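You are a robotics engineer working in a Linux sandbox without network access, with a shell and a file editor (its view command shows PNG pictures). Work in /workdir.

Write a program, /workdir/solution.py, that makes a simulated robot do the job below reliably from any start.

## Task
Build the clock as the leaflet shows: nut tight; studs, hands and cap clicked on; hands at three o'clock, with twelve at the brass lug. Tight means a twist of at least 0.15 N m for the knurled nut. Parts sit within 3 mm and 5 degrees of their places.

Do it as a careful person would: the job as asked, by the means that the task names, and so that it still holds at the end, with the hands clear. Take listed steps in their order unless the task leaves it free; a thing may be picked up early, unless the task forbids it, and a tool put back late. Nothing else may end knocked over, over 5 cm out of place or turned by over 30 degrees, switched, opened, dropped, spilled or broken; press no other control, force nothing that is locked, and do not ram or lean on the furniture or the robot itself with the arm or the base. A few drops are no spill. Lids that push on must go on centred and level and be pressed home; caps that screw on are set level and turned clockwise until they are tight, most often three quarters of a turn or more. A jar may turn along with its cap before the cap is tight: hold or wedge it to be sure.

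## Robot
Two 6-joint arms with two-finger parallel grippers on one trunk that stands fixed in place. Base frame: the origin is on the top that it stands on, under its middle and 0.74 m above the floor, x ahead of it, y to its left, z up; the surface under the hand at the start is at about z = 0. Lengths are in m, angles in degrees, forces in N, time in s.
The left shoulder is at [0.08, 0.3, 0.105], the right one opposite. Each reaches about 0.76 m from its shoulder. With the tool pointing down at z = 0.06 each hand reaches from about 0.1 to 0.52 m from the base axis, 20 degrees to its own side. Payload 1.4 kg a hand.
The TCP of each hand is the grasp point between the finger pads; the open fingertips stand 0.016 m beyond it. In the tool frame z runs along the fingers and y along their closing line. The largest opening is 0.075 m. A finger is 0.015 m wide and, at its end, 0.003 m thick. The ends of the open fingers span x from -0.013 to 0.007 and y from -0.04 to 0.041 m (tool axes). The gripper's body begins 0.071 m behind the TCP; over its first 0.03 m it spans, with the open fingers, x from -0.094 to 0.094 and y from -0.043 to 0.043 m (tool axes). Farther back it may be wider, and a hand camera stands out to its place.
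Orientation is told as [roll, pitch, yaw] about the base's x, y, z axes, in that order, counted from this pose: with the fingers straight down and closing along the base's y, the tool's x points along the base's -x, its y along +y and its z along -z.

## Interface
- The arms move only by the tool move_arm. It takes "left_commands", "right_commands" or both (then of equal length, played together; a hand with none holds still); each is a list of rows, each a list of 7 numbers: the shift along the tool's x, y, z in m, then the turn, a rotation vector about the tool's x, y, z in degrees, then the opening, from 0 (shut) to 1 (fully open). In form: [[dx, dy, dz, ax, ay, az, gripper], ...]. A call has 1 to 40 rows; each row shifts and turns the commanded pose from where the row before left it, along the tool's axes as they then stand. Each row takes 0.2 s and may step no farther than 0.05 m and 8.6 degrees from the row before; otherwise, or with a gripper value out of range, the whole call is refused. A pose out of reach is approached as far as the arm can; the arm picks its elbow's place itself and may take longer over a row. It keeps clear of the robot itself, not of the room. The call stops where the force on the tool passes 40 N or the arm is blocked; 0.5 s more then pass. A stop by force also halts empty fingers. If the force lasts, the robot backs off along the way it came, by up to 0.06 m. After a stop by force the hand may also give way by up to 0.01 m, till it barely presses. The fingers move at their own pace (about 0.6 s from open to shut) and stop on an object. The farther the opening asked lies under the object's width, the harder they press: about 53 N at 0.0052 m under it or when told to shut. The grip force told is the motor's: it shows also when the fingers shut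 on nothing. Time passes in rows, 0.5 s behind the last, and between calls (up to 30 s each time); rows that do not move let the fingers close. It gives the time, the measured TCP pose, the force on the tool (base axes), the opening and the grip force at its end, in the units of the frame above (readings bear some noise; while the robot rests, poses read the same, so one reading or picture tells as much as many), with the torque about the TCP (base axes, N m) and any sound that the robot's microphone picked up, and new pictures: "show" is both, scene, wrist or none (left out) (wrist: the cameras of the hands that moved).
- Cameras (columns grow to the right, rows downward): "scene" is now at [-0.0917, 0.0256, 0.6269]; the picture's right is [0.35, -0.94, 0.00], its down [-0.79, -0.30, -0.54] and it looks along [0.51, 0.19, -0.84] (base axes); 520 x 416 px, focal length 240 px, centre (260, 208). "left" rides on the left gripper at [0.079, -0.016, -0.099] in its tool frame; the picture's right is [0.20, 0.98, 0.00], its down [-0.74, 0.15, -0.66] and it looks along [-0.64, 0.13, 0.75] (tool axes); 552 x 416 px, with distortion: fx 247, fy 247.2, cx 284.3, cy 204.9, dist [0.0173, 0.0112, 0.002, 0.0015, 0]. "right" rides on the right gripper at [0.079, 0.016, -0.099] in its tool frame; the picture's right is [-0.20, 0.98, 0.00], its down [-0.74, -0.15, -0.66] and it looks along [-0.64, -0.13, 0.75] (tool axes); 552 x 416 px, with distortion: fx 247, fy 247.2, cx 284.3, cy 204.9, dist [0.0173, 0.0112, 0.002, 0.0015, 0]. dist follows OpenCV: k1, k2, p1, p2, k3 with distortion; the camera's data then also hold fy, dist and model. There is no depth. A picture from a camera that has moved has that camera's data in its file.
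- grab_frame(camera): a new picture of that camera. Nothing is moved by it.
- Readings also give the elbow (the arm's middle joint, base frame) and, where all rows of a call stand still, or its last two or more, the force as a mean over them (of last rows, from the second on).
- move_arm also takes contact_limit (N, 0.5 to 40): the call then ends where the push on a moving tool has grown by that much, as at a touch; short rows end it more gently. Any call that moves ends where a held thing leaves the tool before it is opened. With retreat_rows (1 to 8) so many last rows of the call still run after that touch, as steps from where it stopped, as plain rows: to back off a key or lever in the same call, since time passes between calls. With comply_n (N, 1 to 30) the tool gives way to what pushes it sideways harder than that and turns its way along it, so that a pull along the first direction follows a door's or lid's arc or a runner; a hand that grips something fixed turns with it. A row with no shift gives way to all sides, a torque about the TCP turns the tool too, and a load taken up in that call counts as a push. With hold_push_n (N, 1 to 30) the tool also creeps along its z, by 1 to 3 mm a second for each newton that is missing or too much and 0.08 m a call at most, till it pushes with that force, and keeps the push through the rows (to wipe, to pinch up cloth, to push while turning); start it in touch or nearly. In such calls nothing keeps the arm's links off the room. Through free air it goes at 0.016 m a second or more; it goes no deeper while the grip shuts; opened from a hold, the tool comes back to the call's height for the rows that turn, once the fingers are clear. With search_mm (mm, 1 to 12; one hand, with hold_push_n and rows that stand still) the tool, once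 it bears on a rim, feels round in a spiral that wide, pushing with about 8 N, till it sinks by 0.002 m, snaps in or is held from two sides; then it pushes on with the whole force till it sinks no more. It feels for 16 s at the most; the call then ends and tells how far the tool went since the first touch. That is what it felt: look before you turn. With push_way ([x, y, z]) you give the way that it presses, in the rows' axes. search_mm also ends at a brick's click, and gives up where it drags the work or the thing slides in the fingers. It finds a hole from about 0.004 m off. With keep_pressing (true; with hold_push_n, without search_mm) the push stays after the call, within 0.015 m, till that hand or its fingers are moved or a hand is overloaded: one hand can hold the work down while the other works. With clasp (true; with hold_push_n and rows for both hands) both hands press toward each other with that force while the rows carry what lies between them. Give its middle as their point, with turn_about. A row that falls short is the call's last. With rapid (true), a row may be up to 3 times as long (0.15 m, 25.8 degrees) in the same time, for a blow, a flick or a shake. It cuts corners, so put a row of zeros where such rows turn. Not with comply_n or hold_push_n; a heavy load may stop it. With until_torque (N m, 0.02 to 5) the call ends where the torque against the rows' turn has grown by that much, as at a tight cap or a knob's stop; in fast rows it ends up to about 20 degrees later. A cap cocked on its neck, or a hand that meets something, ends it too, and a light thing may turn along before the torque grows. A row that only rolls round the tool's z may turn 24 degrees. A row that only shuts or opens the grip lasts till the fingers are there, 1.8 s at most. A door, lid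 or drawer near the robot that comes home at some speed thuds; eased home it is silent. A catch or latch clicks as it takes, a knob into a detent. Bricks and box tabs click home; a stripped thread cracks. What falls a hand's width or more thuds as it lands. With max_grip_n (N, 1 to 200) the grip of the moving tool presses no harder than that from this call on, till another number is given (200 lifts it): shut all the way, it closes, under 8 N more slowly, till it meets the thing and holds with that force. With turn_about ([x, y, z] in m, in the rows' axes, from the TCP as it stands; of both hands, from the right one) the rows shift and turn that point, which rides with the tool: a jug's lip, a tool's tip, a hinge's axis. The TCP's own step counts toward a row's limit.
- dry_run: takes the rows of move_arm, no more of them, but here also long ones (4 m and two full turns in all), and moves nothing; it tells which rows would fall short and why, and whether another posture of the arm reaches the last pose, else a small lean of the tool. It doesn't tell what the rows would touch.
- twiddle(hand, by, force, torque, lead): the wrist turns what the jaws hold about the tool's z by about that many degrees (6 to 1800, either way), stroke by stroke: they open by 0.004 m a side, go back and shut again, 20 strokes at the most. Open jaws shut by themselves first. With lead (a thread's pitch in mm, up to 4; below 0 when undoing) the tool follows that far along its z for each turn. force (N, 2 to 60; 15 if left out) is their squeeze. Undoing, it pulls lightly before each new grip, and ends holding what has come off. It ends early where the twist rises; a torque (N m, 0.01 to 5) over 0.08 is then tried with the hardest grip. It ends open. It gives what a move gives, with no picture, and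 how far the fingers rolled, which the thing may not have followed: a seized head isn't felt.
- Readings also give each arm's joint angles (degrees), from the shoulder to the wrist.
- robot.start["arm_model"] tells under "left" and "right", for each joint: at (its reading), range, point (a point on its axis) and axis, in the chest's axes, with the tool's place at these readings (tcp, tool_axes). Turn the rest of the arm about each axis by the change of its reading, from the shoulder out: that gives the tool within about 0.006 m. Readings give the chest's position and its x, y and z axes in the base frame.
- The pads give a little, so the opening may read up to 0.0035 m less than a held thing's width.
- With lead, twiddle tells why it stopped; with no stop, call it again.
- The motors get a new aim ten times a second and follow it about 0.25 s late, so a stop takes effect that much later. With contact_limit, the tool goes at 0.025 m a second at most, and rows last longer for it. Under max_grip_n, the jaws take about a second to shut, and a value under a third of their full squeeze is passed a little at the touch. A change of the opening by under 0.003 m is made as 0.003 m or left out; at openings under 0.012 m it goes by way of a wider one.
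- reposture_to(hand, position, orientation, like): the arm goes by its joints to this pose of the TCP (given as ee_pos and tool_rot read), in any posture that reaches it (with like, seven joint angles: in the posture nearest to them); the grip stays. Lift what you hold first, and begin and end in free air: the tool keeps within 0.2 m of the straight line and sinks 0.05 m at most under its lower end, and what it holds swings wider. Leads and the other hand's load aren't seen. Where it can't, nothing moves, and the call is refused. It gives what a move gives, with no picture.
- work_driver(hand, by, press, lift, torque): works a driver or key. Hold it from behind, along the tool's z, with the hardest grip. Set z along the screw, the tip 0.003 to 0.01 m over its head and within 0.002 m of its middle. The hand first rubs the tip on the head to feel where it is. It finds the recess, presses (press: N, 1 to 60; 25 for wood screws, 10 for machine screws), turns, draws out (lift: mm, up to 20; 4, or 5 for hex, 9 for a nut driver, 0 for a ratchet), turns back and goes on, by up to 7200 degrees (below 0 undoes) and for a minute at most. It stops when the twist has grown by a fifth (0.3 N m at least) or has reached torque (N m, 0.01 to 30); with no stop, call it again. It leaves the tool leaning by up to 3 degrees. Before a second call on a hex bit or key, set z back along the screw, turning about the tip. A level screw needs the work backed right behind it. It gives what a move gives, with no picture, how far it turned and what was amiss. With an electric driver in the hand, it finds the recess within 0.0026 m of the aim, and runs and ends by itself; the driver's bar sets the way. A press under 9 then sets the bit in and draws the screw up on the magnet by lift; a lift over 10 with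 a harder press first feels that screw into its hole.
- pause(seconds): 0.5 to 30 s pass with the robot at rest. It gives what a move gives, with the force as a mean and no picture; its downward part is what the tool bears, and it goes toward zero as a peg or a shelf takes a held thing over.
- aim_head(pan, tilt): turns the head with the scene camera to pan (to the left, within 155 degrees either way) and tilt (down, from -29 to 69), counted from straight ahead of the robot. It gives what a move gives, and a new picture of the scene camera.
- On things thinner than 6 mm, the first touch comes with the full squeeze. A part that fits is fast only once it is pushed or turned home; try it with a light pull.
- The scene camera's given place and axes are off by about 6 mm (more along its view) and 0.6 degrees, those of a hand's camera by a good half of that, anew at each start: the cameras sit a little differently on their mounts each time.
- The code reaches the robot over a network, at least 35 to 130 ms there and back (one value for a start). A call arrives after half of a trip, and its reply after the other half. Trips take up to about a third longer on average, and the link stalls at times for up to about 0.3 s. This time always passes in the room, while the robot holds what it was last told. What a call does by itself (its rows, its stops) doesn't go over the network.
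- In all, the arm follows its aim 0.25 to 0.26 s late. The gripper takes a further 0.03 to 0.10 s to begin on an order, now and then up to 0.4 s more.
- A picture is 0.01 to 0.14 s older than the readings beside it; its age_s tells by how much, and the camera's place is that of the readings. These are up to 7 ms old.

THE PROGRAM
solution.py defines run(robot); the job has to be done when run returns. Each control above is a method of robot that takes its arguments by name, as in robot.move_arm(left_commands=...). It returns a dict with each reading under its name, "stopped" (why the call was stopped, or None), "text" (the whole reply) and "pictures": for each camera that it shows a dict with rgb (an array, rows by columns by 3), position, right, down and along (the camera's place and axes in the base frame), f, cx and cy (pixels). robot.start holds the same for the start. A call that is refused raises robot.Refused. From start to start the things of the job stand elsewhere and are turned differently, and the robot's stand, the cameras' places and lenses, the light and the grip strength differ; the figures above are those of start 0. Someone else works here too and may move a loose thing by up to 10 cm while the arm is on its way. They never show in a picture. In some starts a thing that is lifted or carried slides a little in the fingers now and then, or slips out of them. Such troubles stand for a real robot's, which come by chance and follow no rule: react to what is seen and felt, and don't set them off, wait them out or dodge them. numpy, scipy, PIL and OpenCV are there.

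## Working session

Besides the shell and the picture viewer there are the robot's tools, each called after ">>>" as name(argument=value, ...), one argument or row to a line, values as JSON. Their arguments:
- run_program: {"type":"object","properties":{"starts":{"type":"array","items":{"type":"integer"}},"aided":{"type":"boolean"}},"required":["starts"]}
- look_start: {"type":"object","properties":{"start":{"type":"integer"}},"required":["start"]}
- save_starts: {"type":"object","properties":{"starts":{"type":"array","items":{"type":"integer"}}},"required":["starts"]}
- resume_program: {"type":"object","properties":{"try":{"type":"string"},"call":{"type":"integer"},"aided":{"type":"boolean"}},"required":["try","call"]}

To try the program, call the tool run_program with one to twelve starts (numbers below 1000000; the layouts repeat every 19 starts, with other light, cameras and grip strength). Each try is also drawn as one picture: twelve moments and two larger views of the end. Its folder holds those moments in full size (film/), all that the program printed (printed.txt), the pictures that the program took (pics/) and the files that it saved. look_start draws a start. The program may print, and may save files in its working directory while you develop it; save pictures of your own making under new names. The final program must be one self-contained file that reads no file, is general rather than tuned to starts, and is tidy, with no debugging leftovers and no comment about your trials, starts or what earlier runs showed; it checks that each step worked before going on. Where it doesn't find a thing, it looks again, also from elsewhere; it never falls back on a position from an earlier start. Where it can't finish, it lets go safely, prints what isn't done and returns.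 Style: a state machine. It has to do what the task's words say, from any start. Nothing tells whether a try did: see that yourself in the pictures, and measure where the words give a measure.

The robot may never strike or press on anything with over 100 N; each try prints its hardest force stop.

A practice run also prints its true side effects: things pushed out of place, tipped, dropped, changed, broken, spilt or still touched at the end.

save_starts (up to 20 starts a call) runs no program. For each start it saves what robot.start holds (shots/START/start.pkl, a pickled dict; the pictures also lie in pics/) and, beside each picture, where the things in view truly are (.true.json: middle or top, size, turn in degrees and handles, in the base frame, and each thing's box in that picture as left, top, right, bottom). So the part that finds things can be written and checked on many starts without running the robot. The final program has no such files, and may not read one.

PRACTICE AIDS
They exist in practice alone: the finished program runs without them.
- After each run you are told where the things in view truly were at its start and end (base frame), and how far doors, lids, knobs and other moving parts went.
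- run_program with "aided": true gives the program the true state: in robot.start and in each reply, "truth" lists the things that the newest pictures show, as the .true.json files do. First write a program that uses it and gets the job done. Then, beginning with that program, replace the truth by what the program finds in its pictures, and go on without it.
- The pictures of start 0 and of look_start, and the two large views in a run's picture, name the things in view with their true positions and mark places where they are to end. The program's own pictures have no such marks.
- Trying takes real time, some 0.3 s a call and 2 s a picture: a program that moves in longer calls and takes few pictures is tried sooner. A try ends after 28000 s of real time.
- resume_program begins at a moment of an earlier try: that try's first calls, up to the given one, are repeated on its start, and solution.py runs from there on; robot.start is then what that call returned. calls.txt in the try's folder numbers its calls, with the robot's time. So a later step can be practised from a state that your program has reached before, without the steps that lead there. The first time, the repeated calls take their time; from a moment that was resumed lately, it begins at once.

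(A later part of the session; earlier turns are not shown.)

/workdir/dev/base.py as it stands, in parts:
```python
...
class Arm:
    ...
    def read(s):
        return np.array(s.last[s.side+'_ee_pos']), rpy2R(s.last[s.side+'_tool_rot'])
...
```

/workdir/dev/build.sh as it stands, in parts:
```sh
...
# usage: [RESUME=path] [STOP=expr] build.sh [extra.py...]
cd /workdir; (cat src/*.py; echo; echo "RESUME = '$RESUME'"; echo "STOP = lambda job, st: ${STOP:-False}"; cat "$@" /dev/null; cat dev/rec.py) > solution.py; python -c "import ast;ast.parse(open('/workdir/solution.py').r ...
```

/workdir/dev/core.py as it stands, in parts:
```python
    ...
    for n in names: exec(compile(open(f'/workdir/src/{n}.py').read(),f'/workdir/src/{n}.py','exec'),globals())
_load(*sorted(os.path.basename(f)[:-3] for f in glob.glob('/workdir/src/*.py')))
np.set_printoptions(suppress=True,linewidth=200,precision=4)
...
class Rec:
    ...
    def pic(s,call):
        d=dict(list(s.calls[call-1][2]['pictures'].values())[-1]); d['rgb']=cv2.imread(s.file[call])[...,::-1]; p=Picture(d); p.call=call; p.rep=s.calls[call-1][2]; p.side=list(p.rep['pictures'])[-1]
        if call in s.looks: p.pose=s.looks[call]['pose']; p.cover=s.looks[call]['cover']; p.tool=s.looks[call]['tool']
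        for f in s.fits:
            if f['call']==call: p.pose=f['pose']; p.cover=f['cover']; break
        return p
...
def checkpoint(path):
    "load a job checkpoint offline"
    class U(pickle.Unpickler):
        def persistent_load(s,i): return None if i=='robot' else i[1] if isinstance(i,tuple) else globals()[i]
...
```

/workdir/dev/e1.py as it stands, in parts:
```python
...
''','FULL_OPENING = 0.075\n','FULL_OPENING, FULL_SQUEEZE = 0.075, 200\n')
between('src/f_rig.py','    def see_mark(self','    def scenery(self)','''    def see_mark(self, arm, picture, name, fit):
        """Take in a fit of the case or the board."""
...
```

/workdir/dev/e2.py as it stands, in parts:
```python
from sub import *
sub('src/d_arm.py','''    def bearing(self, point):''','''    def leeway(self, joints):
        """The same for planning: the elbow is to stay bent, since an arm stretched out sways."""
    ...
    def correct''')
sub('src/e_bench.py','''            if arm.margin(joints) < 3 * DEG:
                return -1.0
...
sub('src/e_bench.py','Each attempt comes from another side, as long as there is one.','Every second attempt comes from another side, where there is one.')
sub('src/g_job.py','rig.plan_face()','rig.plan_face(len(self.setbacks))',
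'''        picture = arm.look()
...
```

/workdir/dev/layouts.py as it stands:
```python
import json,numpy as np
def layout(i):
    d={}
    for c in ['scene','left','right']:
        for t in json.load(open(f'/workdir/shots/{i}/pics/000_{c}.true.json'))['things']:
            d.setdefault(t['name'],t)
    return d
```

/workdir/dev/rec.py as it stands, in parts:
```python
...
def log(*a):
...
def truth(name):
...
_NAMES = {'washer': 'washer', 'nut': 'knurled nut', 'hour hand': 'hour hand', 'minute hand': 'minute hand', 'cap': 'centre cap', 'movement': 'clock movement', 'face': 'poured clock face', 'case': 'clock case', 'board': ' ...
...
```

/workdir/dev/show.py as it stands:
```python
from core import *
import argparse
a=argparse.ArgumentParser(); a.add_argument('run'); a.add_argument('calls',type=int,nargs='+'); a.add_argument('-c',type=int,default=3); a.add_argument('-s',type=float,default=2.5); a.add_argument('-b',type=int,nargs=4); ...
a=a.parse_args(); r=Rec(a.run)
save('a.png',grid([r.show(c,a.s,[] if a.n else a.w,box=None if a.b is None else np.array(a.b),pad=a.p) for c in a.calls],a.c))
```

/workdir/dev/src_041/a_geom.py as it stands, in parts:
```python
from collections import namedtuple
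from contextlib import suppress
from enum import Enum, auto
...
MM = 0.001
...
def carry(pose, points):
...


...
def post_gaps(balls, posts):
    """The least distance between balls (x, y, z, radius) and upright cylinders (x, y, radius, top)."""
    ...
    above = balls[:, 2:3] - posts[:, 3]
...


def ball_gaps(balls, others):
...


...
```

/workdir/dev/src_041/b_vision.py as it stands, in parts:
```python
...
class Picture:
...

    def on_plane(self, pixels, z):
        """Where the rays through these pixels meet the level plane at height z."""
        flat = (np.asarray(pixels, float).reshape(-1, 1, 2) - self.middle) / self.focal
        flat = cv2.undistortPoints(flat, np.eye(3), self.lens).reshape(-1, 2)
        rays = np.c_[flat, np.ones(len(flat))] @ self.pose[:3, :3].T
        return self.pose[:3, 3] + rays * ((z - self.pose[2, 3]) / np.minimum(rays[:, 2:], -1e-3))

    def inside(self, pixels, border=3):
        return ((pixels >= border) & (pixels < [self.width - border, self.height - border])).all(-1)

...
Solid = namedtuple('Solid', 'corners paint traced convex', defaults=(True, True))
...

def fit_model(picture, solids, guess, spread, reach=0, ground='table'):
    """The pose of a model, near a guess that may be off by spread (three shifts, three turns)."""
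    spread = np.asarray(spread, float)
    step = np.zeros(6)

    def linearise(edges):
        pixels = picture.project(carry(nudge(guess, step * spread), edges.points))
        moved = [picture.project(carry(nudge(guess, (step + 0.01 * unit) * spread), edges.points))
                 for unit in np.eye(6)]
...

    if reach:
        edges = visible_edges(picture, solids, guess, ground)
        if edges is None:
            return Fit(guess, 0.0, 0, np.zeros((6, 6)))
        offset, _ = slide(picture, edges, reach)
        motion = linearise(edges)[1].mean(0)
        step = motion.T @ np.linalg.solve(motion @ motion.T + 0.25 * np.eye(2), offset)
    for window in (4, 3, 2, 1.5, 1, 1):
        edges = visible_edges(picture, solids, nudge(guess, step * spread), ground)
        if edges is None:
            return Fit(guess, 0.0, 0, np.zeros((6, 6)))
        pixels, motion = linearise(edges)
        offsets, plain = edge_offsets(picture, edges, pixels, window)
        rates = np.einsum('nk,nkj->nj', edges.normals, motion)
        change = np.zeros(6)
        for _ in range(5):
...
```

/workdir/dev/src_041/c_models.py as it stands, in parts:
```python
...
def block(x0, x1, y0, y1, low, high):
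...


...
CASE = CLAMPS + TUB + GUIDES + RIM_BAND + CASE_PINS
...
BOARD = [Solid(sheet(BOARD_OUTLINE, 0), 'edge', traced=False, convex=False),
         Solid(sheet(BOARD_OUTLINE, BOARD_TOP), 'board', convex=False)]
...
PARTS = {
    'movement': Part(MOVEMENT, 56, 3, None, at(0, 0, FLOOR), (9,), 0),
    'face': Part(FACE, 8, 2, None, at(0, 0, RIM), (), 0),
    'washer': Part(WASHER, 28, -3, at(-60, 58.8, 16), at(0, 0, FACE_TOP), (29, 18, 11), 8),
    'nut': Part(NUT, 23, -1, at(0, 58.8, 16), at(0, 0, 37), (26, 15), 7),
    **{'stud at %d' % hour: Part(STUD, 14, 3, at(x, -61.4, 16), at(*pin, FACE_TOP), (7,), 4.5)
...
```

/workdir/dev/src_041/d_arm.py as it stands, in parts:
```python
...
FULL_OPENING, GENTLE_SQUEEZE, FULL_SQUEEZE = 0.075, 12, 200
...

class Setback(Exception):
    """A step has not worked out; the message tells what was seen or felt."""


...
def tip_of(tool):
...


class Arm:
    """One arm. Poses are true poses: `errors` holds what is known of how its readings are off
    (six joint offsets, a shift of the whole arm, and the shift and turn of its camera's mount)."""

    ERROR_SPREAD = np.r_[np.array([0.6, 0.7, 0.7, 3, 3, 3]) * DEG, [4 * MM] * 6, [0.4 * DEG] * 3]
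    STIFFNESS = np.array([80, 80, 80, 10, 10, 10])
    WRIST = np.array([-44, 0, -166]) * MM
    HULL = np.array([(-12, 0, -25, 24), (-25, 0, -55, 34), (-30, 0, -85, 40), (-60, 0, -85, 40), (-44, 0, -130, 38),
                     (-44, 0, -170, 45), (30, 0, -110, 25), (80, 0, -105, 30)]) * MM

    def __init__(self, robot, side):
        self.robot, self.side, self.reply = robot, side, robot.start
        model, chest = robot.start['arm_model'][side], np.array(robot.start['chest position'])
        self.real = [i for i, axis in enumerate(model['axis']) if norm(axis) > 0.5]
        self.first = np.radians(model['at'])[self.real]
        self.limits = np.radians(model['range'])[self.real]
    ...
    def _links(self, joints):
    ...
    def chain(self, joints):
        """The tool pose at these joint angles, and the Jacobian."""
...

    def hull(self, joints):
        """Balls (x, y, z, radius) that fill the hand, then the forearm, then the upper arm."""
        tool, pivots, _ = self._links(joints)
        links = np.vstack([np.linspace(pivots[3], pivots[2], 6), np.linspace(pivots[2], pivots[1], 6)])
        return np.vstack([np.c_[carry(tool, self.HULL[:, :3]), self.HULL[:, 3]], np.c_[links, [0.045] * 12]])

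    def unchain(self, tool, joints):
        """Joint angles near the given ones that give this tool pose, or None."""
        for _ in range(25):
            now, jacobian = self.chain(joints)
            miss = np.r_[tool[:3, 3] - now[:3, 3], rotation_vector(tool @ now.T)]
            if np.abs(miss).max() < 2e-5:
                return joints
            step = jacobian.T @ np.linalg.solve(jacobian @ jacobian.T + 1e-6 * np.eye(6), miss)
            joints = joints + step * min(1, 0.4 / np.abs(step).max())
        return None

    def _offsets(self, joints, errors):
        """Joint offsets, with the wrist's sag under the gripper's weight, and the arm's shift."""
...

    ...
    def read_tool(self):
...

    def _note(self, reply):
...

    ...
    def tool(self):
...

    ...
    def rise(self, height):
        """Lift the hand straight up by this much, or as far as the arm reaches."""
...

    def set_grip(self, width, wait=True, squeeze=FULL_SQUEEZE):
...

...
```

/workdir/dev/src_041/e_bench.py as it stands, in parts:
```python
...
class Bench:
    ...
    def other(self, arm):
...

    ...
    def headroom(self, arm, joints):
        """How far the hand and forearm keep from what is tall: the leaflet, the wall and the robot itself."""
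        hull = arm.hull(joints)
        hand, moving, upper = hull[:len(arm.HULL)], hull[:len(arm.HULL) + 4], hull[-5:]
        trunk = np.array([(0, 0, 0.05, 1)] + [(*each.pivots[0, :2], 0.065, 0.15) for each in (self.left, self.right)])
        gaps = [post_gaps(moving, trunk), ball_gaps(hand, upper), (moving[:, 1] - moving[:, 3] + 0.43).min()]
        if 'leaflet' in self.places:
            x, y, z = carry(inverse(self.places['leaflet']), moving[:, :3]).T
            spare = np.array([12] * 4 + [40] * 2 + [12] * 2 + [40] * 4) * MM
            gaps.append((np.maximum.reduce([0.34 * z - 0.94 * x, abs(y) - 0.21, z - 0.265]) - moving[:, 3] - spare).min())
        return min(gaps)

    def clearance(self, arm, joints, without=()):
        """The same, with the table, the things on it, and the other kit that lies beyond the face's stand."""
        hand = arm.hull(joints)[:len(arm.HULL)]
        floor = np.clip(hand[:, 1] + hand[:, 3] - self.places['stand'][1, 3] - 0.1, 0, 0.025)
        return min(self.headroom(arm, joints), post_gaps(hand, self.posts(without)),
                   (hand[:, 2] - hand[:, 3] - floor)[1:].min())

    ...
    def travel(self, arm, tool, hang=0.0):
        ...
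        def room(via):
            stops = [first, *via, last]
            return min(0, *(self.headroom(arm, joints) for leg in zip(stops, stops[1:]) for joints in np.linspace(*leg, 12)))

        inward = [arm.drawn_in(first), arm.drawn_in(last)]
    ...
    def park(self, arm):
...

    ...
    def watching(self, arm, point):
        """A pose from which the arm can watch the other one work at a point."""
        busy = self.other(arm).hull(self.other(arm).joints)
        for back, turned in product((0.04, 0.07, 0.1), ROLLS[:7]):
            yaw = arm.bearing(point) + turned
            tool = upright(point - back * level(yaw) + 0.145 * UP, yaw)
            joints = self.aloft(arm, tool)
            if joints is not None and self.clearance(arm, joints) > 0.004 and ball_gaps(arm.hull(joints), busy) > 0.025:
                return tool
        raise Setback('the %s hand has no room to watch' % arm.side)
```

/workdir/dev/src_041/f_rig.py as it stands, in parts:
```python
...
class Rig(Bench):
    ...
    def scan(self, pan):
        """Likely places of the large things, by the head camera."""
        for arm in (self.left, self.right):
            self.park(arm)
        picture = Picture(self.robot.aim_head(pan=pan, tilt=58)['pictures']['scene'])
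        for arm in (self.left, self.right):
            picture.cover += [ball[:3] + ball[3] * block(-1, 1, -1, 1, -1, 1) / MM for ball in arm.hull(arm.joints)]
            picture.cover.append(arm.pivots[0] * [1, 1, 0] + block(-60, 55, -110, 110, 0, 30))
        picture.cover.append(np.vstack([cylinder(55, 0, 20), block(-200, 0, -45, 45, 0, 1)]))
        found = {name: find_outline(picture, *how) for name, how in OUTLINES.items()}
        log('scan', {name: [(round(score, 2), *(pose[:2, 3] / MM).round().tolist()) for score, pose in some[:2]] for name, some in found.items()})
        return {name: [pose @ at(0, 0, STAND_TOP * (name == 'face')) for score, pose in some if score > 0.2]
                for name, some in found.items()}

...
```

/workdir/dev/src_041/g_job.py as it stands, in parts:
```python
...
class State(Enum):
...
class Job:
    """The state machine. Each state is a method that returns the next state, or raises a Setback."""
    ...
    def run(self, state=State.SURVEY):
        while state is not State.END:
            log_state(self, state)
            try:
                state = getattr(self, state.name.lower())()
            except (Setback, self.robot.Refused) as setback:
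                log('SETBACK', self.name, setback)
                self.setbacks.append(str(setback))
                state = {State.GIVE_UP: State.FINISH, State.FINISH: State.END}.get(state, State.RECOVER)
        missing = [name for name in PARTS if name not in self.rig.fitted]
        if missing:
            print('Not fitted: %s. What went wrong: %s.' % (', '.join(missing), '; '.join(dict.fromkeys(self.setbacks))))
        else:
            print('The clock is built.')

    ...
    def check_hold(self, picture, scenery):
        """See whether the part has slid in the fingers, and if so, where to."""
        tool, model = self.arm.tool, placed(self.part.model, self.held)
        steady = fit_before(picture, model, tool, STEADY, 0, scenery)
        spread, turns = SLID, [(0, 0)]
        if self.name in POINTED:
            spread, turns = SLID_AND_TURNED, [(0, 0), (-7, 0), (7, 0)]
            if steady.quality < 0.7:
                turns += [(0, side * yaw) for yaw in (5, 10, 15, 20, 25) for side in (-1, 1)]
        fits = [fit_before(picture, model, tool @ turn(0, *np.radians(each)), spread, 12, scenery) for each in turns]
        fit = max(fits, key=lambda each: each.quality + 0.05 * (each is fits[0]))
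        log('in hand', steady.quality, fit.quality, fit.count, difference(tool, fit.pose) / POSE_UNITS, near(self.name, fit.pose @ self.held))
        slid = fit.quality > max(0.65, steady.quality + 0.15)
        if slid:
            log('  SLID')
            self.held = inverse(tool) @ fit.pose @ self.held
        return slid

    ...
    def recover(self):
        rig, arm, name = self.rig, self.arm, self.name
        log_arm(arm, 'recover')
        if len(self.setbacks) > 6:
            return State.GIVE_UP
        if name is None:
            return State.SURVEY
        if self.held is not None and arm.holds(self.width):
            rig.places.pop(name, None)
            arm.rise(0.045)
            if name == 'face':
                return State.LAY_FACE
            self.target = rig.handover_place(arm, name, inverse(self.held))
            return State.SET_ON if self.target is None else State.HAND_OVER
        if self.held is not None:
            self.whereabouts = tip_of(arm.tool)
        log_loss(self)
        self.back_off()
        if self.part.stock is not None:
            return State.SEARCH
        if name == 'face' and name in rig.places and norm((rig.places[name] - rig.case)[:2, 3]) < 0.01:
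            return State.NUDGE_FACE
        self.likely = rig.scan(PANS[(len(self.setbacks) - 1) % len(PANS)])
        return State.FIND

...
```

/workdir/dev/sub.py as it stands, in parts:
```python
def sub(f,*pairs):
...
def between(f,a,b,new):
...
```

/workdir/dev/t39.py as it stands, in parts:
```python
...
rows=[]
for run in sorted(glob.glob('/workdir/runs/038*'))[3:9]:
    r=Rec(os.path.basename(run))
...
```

```bash
cd /workdir/dev; cat > t40.py <<'E'
from core import *
import re
np.set_printoptions(precision=1)
src=open('/workdir/src/b_vision.py').read()
def variant(w):
    g=dict(globals()); exec(src.replace("for window in (4, 3, 2, 1.5, 1, 1):","for window in %s:"%w),g); return g['fit_model']
V={'old':variant('(4,3,2,1.5,1,1)'),'8':variant('(8,6,4,3,2,1.5,1,1)'),'12':variant('(12,8,6,4,3,2,1.5,1,1)')}
res={}
for run in sorted(glob.glob('/workdir/runs/041*')+glob.glob('/workdir/runs/038*')):
    r=Rec(os.path.basename(run))
    for f in r.fits:
        if f['a'] and f['a'][0]>=20:
            S=[Solid(*s) for s in f['solids']]; kind=S[0].paint+str(len(S))
            if S[0].paint=='edge' and len(S)==2: S=BOARD
            if kind not in ('blue3','edge2','brass%d'%len(CASE),'black7'): continue
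            p=r.pic(f['call']); p.pose=f['pose']; p.cover=f['cover']
            q=[v(p,S,f['guess'],f['spread'],*f['a'],**f['k']).quality for v in V.values()]
            res.setdefault(kind,[]).append(q)
for k,v in res.items():
    v=np.array(v); print(k,len(v),v.mean(0).round(3).tolist(),'better',(v-v[:,:1]>0.08).sum(0),'worse',(v-v[:,:1]<-0.08).sum(0))
E
python t40.py
```

```text
brass21 408 [0.734, 0.757, 0.762] better [ 0 34 40] worse [0 0 0]
edge2 318 [0.919, 0.922, 0.922] better [0 7 8] worse [0 2 4]
black7 93 [0.768, 0.769, 0.771] better [0 1 2] worse [0 0 0]
blue3 94 [0.867, 0.879, 0.882] better [0 3 4] worse [0 0 0]
```

```bash
cd /workdir/dev; python - <<'E'
from core import *
np.set_printoptions(precision=3)
r=Rec('041_start63'); job=checkpoint('041_start63/ck_94_LAY_FACE.pkl'); job=job[0] if isinstance(job,tuple) else job
a=job.rig.left
for c in (90,91,92,93):
    rep=r.calls[c-1][2]; a._note(rep); H=a.hull(a.joints); _,piv,_=a._links(a.joints)
    print(c,rep['left_joint angles'],[ (t['name'],t['centre']) for t in rep.get('truth',[]) if 'rail' in t['name']][:1])
    if c==92: print(H[:12]); print(piv); print(a.tool[:3,3]-a.chain(a.joints)[0][:3,3])
for t in r.calls[87][2]['truth']:
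    if 'rail' in t['name']: print(t)
E
ls ../runs/041_start63/film | head -20; grep -h "leant" ../runs/03*/log.txt ../runs/041*/log.txt | cut -c1-120
```

```text
90 [-50.7, 29.9, 0.0, 113.0, 55.4, 21.5, -18.3] [('long frame rail', [0.344, 0.499, 0.011])]
91 [-50.2, 29.5, 0.0, 113.2, 55.9, 21.5, -17.6] [('long frame rail', [0.344, 0.498, 0.011])]
92 [-52.1, 35.4, 0.0, 106.9, 73.7, 14.2, -35.8] [('long frame rail', [0.344, 0.498, 0.011])]
[[0.333 0.436 0.076 0.024]
 [0.322 0.466 0.081 0.034]
 [0.305 0.491 0.087 0.04 ]
 [0.327 0.511 0.087 0.04 ]
 [0.285 0.532 0.096 0.038]
 [0.258 0.561 0.104 0.045]
 [0.245 0.467 0.093 0.025]
 [0.213 0.429 0.093 0.03 ]
 [0.287 0.592 0.163 0.045]
 [0.263 0.561 0.194 0.045]
 [0.239 0.53  0.226 0.045]
 [0.215 0.499 0.257 0.045]]
[[0.06  0.3   0.064]
 [0.072 0.316 0.105]
 [0.166 0.437 0.32 ]
 [0.287 0.592 0.163]
 [0.28  0.583 0.08 ]
 [0.284 0.533 0.096]]
[-0.01  -0.002 -0.011]
93 [-52.2, 35.5, 0.0, 106.7, 74.0, 14.2, -36.5] [('long frame rail', [0.344, 0.498, 0.011])]
{'name': 'long frame rail', 'centre': [0.332, 0.505, 0.011], 'size': [0.228, 0.018, 0.022], 'yaw': 0.0, 'tilt': 0, 'foot_top_z': [0.0, 0.022]}
{'name': 'short frame rail', 'centre': [0.332, 0.554, 0.011], 'size': [0.214, 0.018, 0.022], 'yaw': 0.0, 'tilt': 0, 'foot_top_z': [0.0, 0.022]}
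{'name': 'long frame rail', 'centre': [0.332, 0.603, 0.011], 'size': [0.228, 0.018, 0.022], 'yaw': 0.0, 'tilt': 0, 'foot_top_z': [0.0, 0.022]}
{'name': 'short frame rail', 'centre': [0.332, 0.652, 0.011], 'size': [0.214, 0.018, 0.022], 'yaw': 0.0, 'tilt': 0, 'foot_top_z': [0.0, 0.022]}
00_0s.png
01_44s.png
02_85s.png
03_112s.png
04_165s.png
05_234s.png
06_322s.png
07_451s.png
08_618s.png
09_723s.png
10_846s.png
11_964s.png
[92]   ~ move_arm the left forearm leant on something, up to 6 N
```

```bash
cd /workdir; python - <<'E'
import sys; sys.path.insert(0,'dev')
from sub import *
between('src/d_arm.py','    def hull(self','    def unchain','''    def hull(self, joints):
        """Balls (x, y, z, radius) that fill the hand with its wrist, the forearm and the upper arm."""
        offsets, moved = self._offsets(joints, self.errors)
        tool, pivots, _ = self._links(joints + offsets)
        hand = np.vstack([np.c_[carry(tool, self.HAND[:, :3]), self.HAND[:, 3]], (*pivots[4], 0.045)])
        links = [np.c_[np.linspace(pivots[i], pivots[i - 1], 6), [0.045] * 6] for i in (3, 2)]
        return Hull(*(balls + np.r_[moved, 0] for balls in (hand, *links)))

''')
sub('src/d_arm.py','    HULL = np.array(','    HAND = np.array(','''

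class Setback(''','''
Hull = namedtuple('Hull', 'hand forearm upper')


class Setback(''')
sub('src/e_bench.py','''        hull = arm.hull(joints)
        hand, moving, upper = hull[:len(arm.HULL)], hull[:len(arm.HULL) + 4], hull[-5:]
        trunk = np.array([(0, 0, 0.05, 1)] + [(*each.pivots[0, :2], 0.065, 0.15) for each in (self.left, self.right)])
        gaps = [post_gaps(moving, trunk), ball_gaps(hand, upper), (moving[:, 1] - moving[:, 3] + 0.43).min()]
''','''        hand, forearm, upper = arm.hull(joints)
        moving = np.vstack([hand, forearm[:4]])
        trunk = np.array([(0, 0, 0.05, 1), (*arm.pivots[0, :2], 0.065, 0.15), (*self.other(arm).pivots[0, :2], 0.08, 0.2)])
        gaps = [post_gaps(moving, trunk), ball_gaps(hand, upper[1:]), (moving[:, 1] - moving[:, 3] + 0.43).min()]
''','[12] * 2 + [40] * 4)','[12] * 2 + [40] * 5)','''        hand = arm.hull(joints)[:len(arm.HULL)]
''','''        hand = arm.hull(joints).hand
''','- 0.1, 0, 0.025)','- 0.095, 0, 0.032)','''        busy = self.other(arm).hull(self.other(arm).joints)
''','''        busy = np.vstack(self.other(arm).hull(self.other(arm).joints))
''','''            if joints is not None and self.clearance(arm, joints) > 0.004 and ball_gaps(arm.hull(joints), busy) > 0.025:
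''','''            if (joints is not None and self.clearance(arm, joints) > 0.004
                    and ball_gaps(np.vstack(arm.hull(joints)), busy) > 0.025):
''')
sub('src/f_rig.py','''            picture.cover += [ball[:3] + ball[3] * block(-1, 1, -1, 1, -1, 1) / MM for ball in arm.hull(arm.joints)]
''','''            picture.cover += [ball[:3] + ball[3] * block(-1, 1, -1, 1, -1, 1) / MM
                              for ball in chain(*arm.hull(arm.joints))]
''')
sub('src/b_vision.py','    for window in (4, 3, 2, 1.5, 1, 1):','    for window in (10, 7) * (reach >= 20) + (4, 3, 2, 1.5, 1, 1):')
E
grep -n "HULL\|hull(" src/*.py | cut -c1-140; cat dev/t17.py | head -30
```

```text
src/d_arm.py:96:    def hull(self, joints):
src/e_bench.py:50:        hand, forearm, upper = arm.hull(joints)
src/e_bench.py:62:        hand = arm.hull(joints).hand
src/e_bench.py:233:        busy = np.vstack(self.other(arm).hull(self.other(arm).joints))
src/e_bench.py:239:                    and ball_gaps(np.vstack(arm.hull(joints)), busy) > 0.025):
src/f_rig.py:44:                              for ball in chain(*arm.hull(arm.joints))]
import core
from core import *
from layouts import layout
import time
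from multiprocessing import Pool
def bench(i):
    d=layout(i); b=Bench(FakeRobot(i))
    def P(n,z=0,dy=90,dx=0): t=d[n]; return shift(*t['centre'][:2],z)@turn(z=(t['yaw']+dy)*DEG)@shift(dx)
    b.places=dict(case=P('clock case',dx=-.02),board=P('peg board',dy=0),face=P('poured clock face',.03),stand=P('poured clock face'),movement=P('clock movement',dx=.004),leaflet=P('clock leaflet',dx=-.0965))
    b.places.update({n:b.places['board']@p.stock for n,p in PARTS.items() if p.stock is not None})
    return b
def one(i):
    out=[]; core.log=lambda *a: out.append(' '.join(map(str,a)))
    b=bench(i); t0=time.time(); s=''
    for n in PARTS:
        try:
            if n=='face': b.plan_face(0)
            else:
                arm,g,h=b.plan_pick(n); s+=' %s:%s%s%s'%(n[:4],arm.side[0],'' if h is None else '>',('%.0f'%(180-tilt(g)/DEG)) if tilt(g)<179*DEG else '')
                if n=='movement' and h is not None: s+=str((h[:2,3]/MM).round())
        except Setback as e: s+=' [%s]'%e
        b.fitted.append(n); b.places.pop(n,None)
    return '%d %s %.0fs\n     %s'%(i,s,time.time()-t0,out)
if __name__=="__main__":
    for r in Pool(4).imap(one,range(19)): print(r[:260])
```

```bash
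cd /workdir/dev; python - <<'E'
import t17, core
from core import *
from multiprocessing import Pool
b0=t17.bench
def bench(i):
    b=b0(i%19)
    if i>=19:
        rng=np.random.default_rng(i)
        for a in (b.left,b.right): a.errors=rng.normal(size=15)*Arm.ERROR_SPREAD
    return b
t17.bench=bench
import re
for r in Pool(2).imap(t17.one,range(76)):
    a,b=r.split('\n'); i=int(a.split()[0])
    if i<19 or '[the' in a or '[no' in a: print(i%19,re.findall(r'\[(?:the|no)[^\]]*\]',a),b.strip()[12:110])
E
```

```text
0 []  [(12, 'right', 1, 114, 24, 113), (12, 'right', -1, 90, 24, 89), (13, 'right', 1, 111, 28, 110), (
1 []  [(17, 'right', -1, 57, 19, 49), (19, 'right', -1, 57, 24, 49), (20, 'right', -1, 54, 24, 46), (21
2 []  [(13, 'right', -1, 54, 19, 43), (18, 'right', -1, 54, 24, 43), (18, 'right', 1, 99, 28, 88), (18,
3 []  [(9, 'right', 1, 72, 14, 61), (10, 'right', 1, 75, 19, 64), (11, 'right', 1, 75, 14, 64), (12, 'r
4 []  [(17, 'right', -1, 57, 19, 57), (18, 'right', -1, 54, 24, 54), (19, 'right', -1, 78, 33, 78), (20
5 []  [(12, 'right', -1, 84, 14, 83), (15, 'right', -1, 90, 28, 89), (15, 'right', -1, 87, 24, 86), (15
6 []  [(20, 'right', 1, 90, 33, 80), (21, 'right', -1, 60, 33, 50), (21, 'right', 1, 36, 28, 26), (22, 
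7 []  [(24, 'right', -1, 102, 24, 90), (24, 'right', -1, 102, 28, 90), (30, 'right', 1, 84, 33, 72), (3
8 []  [(15, 'right', -1, 93, 28, 94), (17, 'right', -1, 96, 24, 97), (18, 'right', -1, 90, 33, 91), (19
9 []  [(13, 'right', -1, 60, 19, 70), (15, 'right', -1, 60, 24, 70), (17, 'right', -1, 84, 28, 94), (17
10 []  [(2, 'right', 1, 60, 14, 75), (7, 'right', 1, 60, 19, 75), (9, 'right', 1, 57, 14, 72), (10, 'rig
11 []  [(13, 'right', 1, 90, 28, 99), (15, 'right', 1, 87, 28, 96), (16, 'right', -1, 66, 28, 75), (16, 
12 []  [(16, 'right', -1, 99, 28, 79), (16, 'right', -1, 78, 19, 58), (16, 'right', -1, 75, 24, 55), (18
13 []  [(19, 'right', 1, 93, 33, 82), (20, 'right', -1, 63, 33, 52), (21, 'right', -1, 66, 33, 55), (22,
14 []  [(12, 'right', -1, 57, 19, 72), (15, 'right', -1, 81, 28, 96), (15, 'right', -1, 78, 28, 93), (17
15 []  [(14, 'right', -1, 78, 28, 91), (17, 'right', -1, 81, 28, 94), (18, 'right', -1, 78, 24, 91), (18
16 []  [(18, 'right', 1, 93, 28, 64), (20, 'right', 1, 90, 28, 61), (20, 'right', 1, 96, 28, 67), (20, '
17 []  [(13, 'right', -1, 96, 28, 84), (15, 'right', -1, 96, 24, 84), (15, 'right', -1, 93, 28, 81), (17
18 []  [(16, 'right', 1, 114, 28, 88), (18, 'right', 1, 111, 28, 85), (19, 'right', -1, 87, 24, 61), (19
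```

```bash
cd /workdir; sed -n '/PICK cap/,$p' runs/041_start65/log.txt | grep -v -e settle -e travel -e taken -e "\] mark" -e "\] clock" -e " touch " -e " peck " | sed 's/  */ /g' | cut -c1-140 | head -48
```

```text
[626] ===== PICK cap t=913
[629] board 0.94 252 [ 2.73 -1.6 -1.42 -0.59 -0.08 0.3 ]
[629] see cap 1.00 31 [-2.44 0.14 0.02 -0. 0. -0.03] T<[ 303. -208. 21.] -96.0 0 [16. 26.]>
[635] ground off 1.42
[636] see cap 1.00 40 [-0.18 -1.33 0. 0. -0. 0.33] T<[ 303. -208. 21.] -96.0 0 [16. 26.]>
[644] see cap 1.00 37 [ 0.33 -0.02 0. 0. -0. 0.5 ] T<[ 303. -208. 21.] -96.0 0 [16. 26.]>
[645] grip right tip [ 301.7 -209.4 19.4] F [-0.1, 0.5, 0.0] T [0.01, 0.02, -0.03] open 11.1 18.60
[646] grip right tip [ 301.7 -209.4 19.4] F [-0.4, 0.4, -0.3] T [0.01, 0.01, -0.01] open 10.5 47.90
[647] see cap 0.89 12 [ 0.48 -2.2 -0. 0. 0. -0.01] T<[ 302. -207. 21.] -96.0 0 [16. 26.]>
[647] held [ 1.5 0.6 17.2] [-180. 0. -63.2]
[648] ===== HAND_OVER cap t=938
[651] put right tip [125.3 137. 7.8] F [-0.2, 3.6, 4.9] T [-0.03, 0.0, -0.04] open 10.5 47.70
[654] ===== PICK cap t=950
[657] see cap 0.97 31 [ 2.93 -3.75 -0. 0. -0. -0.24] T<[124. 134. 5.] -35.0 0 [ 0. 10.]>
[662] ground off 2.56
[663] see cap 0.95 38 [-1.79 0.48 -0.04 -0. -0. -0.92] T<[124. 134. 5.] -35.0 0 [ 0. 10.]>
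[671] see cap 0.95 37 [ 0.5 0.16 -0.02 -0. -0. -0.17] T<[124. 134. 5.] -35.0 0 [ 0. 10.]>
[672] grip left tip [124. 131.3 5.1] F [-0.5, -0.6, -0.5] T [0.01, 0.0, 0.01] open 11.2 10.10
[673] grip left tip [124.1 131.3 5.1] F [-0.8, 0.2, 0.2] T [-0.01, -0.03, -0.02] open 10.7 48.40
[674] see cap 0.76 11 [-1.32 0.11 -0. -0. -0. 0.13] T<[123. 134. 5.] -35.0 0 [ 0. 10.]>
[674] held [-1.1 0. 17. ] [-179.9 0.4 146.3]
[675] ===== SET_ON cap t=979
[677] in hand 0.11 0.34 16 [ 3.02 -0. 2.02 0. 0. 0. ] T<[283. 104. 84.] -8.0 0 [79. 89.]>
[677] seat 0.76 86 [ 0.4 -0.07]
[682] probed 0.73
[683] in hand 0.00 0.55 11 [ 1.11 -0.03 0.82 0. 0. 0. ] T<[288. 106. 68.] -8.0 0 [63. 73.]>
[683] held [-1.9 0.1 18.1] [-179.9 0.4 146.3]
[686] in hand 0.06 0.58 12 [ 1.19 -0. 0.8 0. 0. 0. ] T<[287. 106. 68.] -7.0 0 [63. 73.]>
[686] caught [1.65 2.12] spot [0. 0.] miss [0.28 0.97] aim [0. 0.]
[689] in hand 0.00 0.62 13 [ 1.25 0.02 0.74 -0. 0. -0. ] T<[286. 104. 68.] -7.0 0 [63. 73.]>
[689] caught [0.96 0.12] spot [0. 0.] miss [0.99 0.04] aim [-0.2 -0.68]
[692] in hand 0.00 0.62 13 [ 1.26 0.03 0.73 -0. 0. -0. ] T<[285. 104. 68.] -7.0 0 [63. 73.]>
[692] caught [0.44 0.22] spot [-0.12 0.11] miss [ 0.04 -0.38] aim [-0.65 -0.69]
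[695] in hand 0.00 0.62 13 [ 1.21 0.01 0.78 -0. 0. -0. ] T<[285. 104. 68.] -7.0 0 [63. 73.]>
[695] caught [0.33 0.19] spot [-0.2 -0.39] miss [0.58 0.86] aim [-0.66 -0.52]
[698] in hand 0.00 0.62 13 [ 1.23 0.01 0.78 -0. 0. -0. ] T<[285. 104. 68.] -7.0 0 [63. 73.]>
[698] caught [-0.14 0.45] spot [-0.49 -0.29] miss [0.15 0.51] aim [-0.93 -0.91]
[701] in hand 0.00 0.62 13 [ 1.25 0.03 0.74 -0. 0. -0. ] T<[285. 103. 68.] -7.0 1 [63. 73.]>
[701] caught [ 0.13 -0.9 ] spot [-0.08 -0.63] miss [ 0.1 -0.57] aim [-0.99 -1.14]
[704] in hand 0.00 0.62 13 [ 1.26 0.04 0.74 -0. 0. -0. ] T<[284. 103. 68.] -8.0 0 [63. 73.]>
[704] caught [-1.15 -0.57] spot [-0.68 0.03] miss [-0.37 -0.37] aim [-1.04 -0.88]
[707] in hand 0.00 0.62 13 [ 1.26 0.05 0.71 -0. 0. -0. ] T<[284. 103. 68.] -8.0 0 [63. 73.]>
[707] caught [-1.03 -0.67] spot [-0.87 0.23] miss [-0.54 -0.97] aim [-0.88 -0.72]
[710] in hand 0.00 0.62 13 [ 1.26 0.05 0.66 -0. 0. -0. ] T<[283. 104. 68.] -8.0 0 [63. 73.]>
[710] caught [-1.81 0.08] spot [-0.66 0.72] miss [-0.36 0.47] aim [-0.63 -0.28]
[713] in hand 0.00 0.62 13 [ 1.26 0.04 0.74 -0. 0. -0. ] T<[285. 102. 68.] -8.0 1 [63. 73.]>
[713] caught [ 0.41 -1.12] spot [ 0.82 -0.62] miss [-0.28 -0.38] aim [-0.47 -0.49]
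[716] in hand 0.00 0.62 13 [ 1.2 -0. 0.84 0. 0. 0. ] T<[284. 104. 68.] -8.0 0 [63. 73.]>
```

```bash
cd /workdir/dev; python show.py 041_start65 671 674 677 683 698 -c 5 -s 4 -b 235 105 305 185 >/dev/null; cp ../pics/a.png ../pics/b.png;  python show.py 041_start65 671 674 677 683 698 -c 5 -s 4 -b 235 105 305 185 -n >/dev/null; python -c "
import cv2,numpy as np
cv2.imwrite('/workdir/pics/a.png',np.vstack([cv2.imread('/workdir/pics/b.png'),cv2.imread('/workdir/pics/a.png')]))"
```

```text
(no output)
```

View /workdir/pics/a.png

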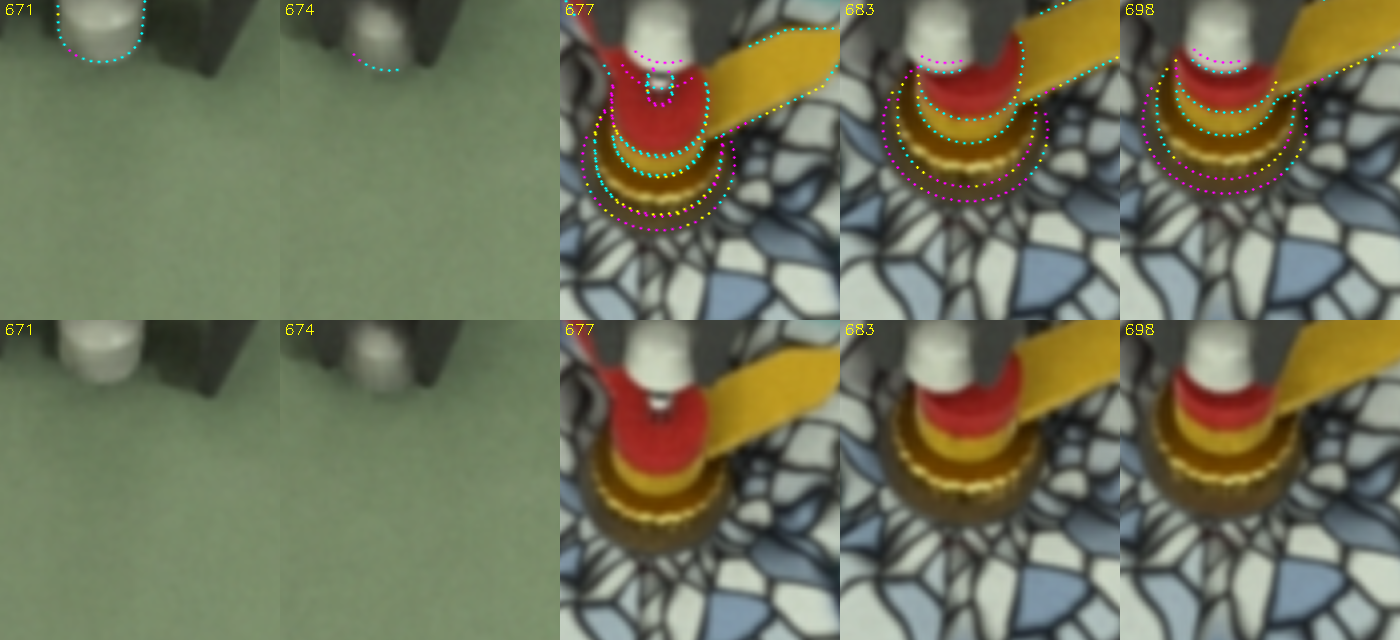

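```bash
cd /workdir; python - <<'E'
import sys; sys.path.insert(0,'dev')
from sub import *
sub('src/g_job.py',"slid = fit.quality > max(0.65, steady.quality + 0.15)","slid = fit.quality - steady.quality > np.clip(0.65 - steady.quality, 0.15, 0.4)")
sub('src/a_geom.py','from collections import namedtuple\n','''"""Builds the clock: movement, face, washer, nut, four studs, hour hand, minute hand and cap, in this order.

The head camera finds the large things roughly. The hand cameras then fit models of the parts to their pictures;
this also shows how the arms' readings are off. Each part is picked up, carried to the case, set on by sight and
by feel, made fast, and looked at before the next one is taken. `Job` is the state machine that does this.
"""
from collections import namedtuple
''')
E
cat > dev/final.py <<'E'
import re,glob,ast,sys
text=''.join(open(f).read() for f in sorted(glob.glob('/workdir/src/*.py')))
tree=ast.parse(text); drop=set()
for n in ast.walk(tree):
    if isinstance(n,ast.Expr) and isinstance(n.value,ast.Call) and getattr(n.value.func,'id','') in ('log','log_arm','log_state','log_loss'):
        drop|=set(range(n.lineno,n.end_lineno+1))
text=''.join(l for i,l in enumerate(text.splitlines(True),1) if i not in drop)
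text=re.sub(r'\n{4,}','\n\n\n',text); text=re.sub(r'\n+(# -{20})',r'\n\n\n\1',text)
tree=ast.parse(text)
open(sys.argv[1] if len(sys.argv)>1 else '/workdir/solution.py','w').write(text)
for i,l in enumerate(text.splitlines(),1):
    if len(l)>120: print('long',i,len(l),l.strip()[:70])
words=re.findall(r'[A-Za-z_][A-Za-z_0-9]*',text)
names={n.name for n in ast.walk(tree) if isinstance(n,(ast.FunctionDef,ast.ClassDef))}|{n.id for n in ast.walk(tree) if isinstance(n,ast.Name)}|{a.arg for n in ast.walk(tree) if isinstance(n,ast.arguments) for a in n.args}|{n.attr for n in ast.walk(tree) if isinstance(n,ast.Attribute) and isinstance(n.ctx,ast.Store)}
import builtins
print('once:',[n for n in sorted(names) if words.count(n)==1 and not hasattr(builtins,n) and n.upper() not in words])
for f in ast.walk(tree):
    if isinstance(f,ast.FunctionDef):
        st={n.id for n in ast.walk(f) if isinstance(n,ast.Name) and isinstance(n.ctx,ast.Store)}|{a.arg for a in f.args.args}
        ld={n.id for n in ast.walk(f) if isinstance(n,ast.Name) and isinstance(n.ctx,ast.Load)}
        if st-ld-{'_','self'}: print('unused in',f.name,st-ld-{'_','self'})
print(len(text.splitlines()),'lines')
E
python dev/final.py /tmp/final.py; python -m pyflakes /tmp/final.py 2>&1 | head
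```

```text
long 975 123 trunk = np.array([(0, 0, 0.05, 1), (*arm.pivots[0, :2], 0.065, 0.15), 
long 980 122 gaps.append((np.maximum.reduce([0.34 * z - 0.94 * x, abs(y) - 0.21, z 
long 1023 125 return min(0, *(self.headroom(arm, joints) for leg in zip(stops, stops
long 1414 121 print('Not fitted: %s. What went wrong: %s.' % (', '.join(missing), ';
once: ['on_plane']
1923 lines
python3.13: No module named pyflakes
```

```bash
cd /workdir; python - <<'E'
import sys; sys.path.insert(0,'dev')
from sub import *
between('src/b_vision.py','    def on_plane','    def inside','')
sub('src/e_bench.py','''        trunk = np.array([(0, 0, 0.05, 1), (*arm.pivots[0, :2], 0.065, 0.15), (*self.other(arm).pivots[0, :2], 0.08, 0.2)])
''','''        trunk = np.array([(0, 0, 0.05, 1), (*arm.pivots[0, :2], 0.065, 0.15),
                          (*self.other(arm).pivots[0, :2], 0.08, 0.2)])
''','''            spare = np.array([12] * 4 + [40] * 2 + [12] * 2 + [40] * 5) * MM
            gaps.append((np.maximum.reduce([0.34 * z - 0.94 * x, abs(y) - 0.21, z - 0.265]) - moving[:, 3] - spare).min())
''','''            outside = np.maximum.reduce([0.34 * z - 0.94 * x, abs(y) - 0.21, z - 0.265])
            spare = np.array([12] * 4 + [40] * 2 + [12] * 2 + [40] * 5) * MM
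            gaps.append((outside - moving[:, 3] - spare).min())
''','''            return min(0, *(self.headroom(arm, joints) for leg in zip(stops, stops[1:]) for joints in np.linspace(*leg, 12)))
''','''            return min(0, *(self.headroom(arm, joints)
                            for leg in zip(stops, stops[1:]) for joints in np.linspace(*leg, 12)))
''')
sub('src/g_job.py','''            print('Not fitted: %s. What went wrong: %s.' % (', '.join(missing), '; '.join(dict.fromkeys(self.setbacks))))
''','''            print('Not fitted: %s.' % ', '.join(missing))
            print('What went wrong: %s.' % '; '.join(dict.fromkeys(self.setbacks)))
''')
E
cat > dev/drop.py <<'E'

_set_on = Job.set_on
_DROPPED = set()
def _drop(self):
    """open the fingers in mid-carry"""
    rng = np.random.default_rng(int(self.arm.reply['time_s'] * 10))
    arm = self.arm; real = arm.robot; k = int(rng.integers(3, 13))
    class Hook:
        Refused = real.Refused
        def __getattr__(s, n): return getattr(real, n)
        def move_arm(s, **kw):
            rows = kw['left_commands']; j = min(k, len(rows) - 4)
            kw['left_commands'] = [r[:6] + [r[6] if i < j else (self.width + 0.006) / FULL_OPENING] for i, r in enumerate(rows[:j + 3])]
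            arm._note(real.move_arm(**kw)); arm.aim = arm.read_tool()
            raise Setback('dropped on purpose in row %d' % j)
    arm.robot = Hook()
    try: _set_on(self)
    except Setback as e:
        arm.robot = real; arm.set_grip(0); raise
def _set_on2(self):
    if self.name in _DROPPED or not DROP(self): return _set_on(self)
    _DROPPED.add(self.name)
    try: _drop(self)
    except Setback as e:
        if not SKIP: raise
        arm, rig = self.arm, self.rig; tip = tip_of(arm.tool); self.held = None
        ROBOT.pause(seconds=3); arm.rise(0.04); rig.park(arm); ROBOT.truth.pop(_NAMES.get(self.name, 'hour stud'), None); ROBOT.aim_head(pan=10, tilt=62)
        log('LANDED', self.name, e, (tip / MM).round(), truth(_NAMES.get(self.name, 'hour stud')))
        _DONE.append(self.name)
        self.name = next((n for n in list(PARTS)[2:] if n not in _DONE), None)
        return State.FINISH if self.name is None else State.PICK
_DONE = []
Job.set_on = _set_on2
E
cat > /tmp/x2.py <<'E'
DROP = lambda job: job.name != 'movement'
SKIP = True
E
dev/build.sh /tmp/x2.py dev/drop.py
```

```text
(no output)
```

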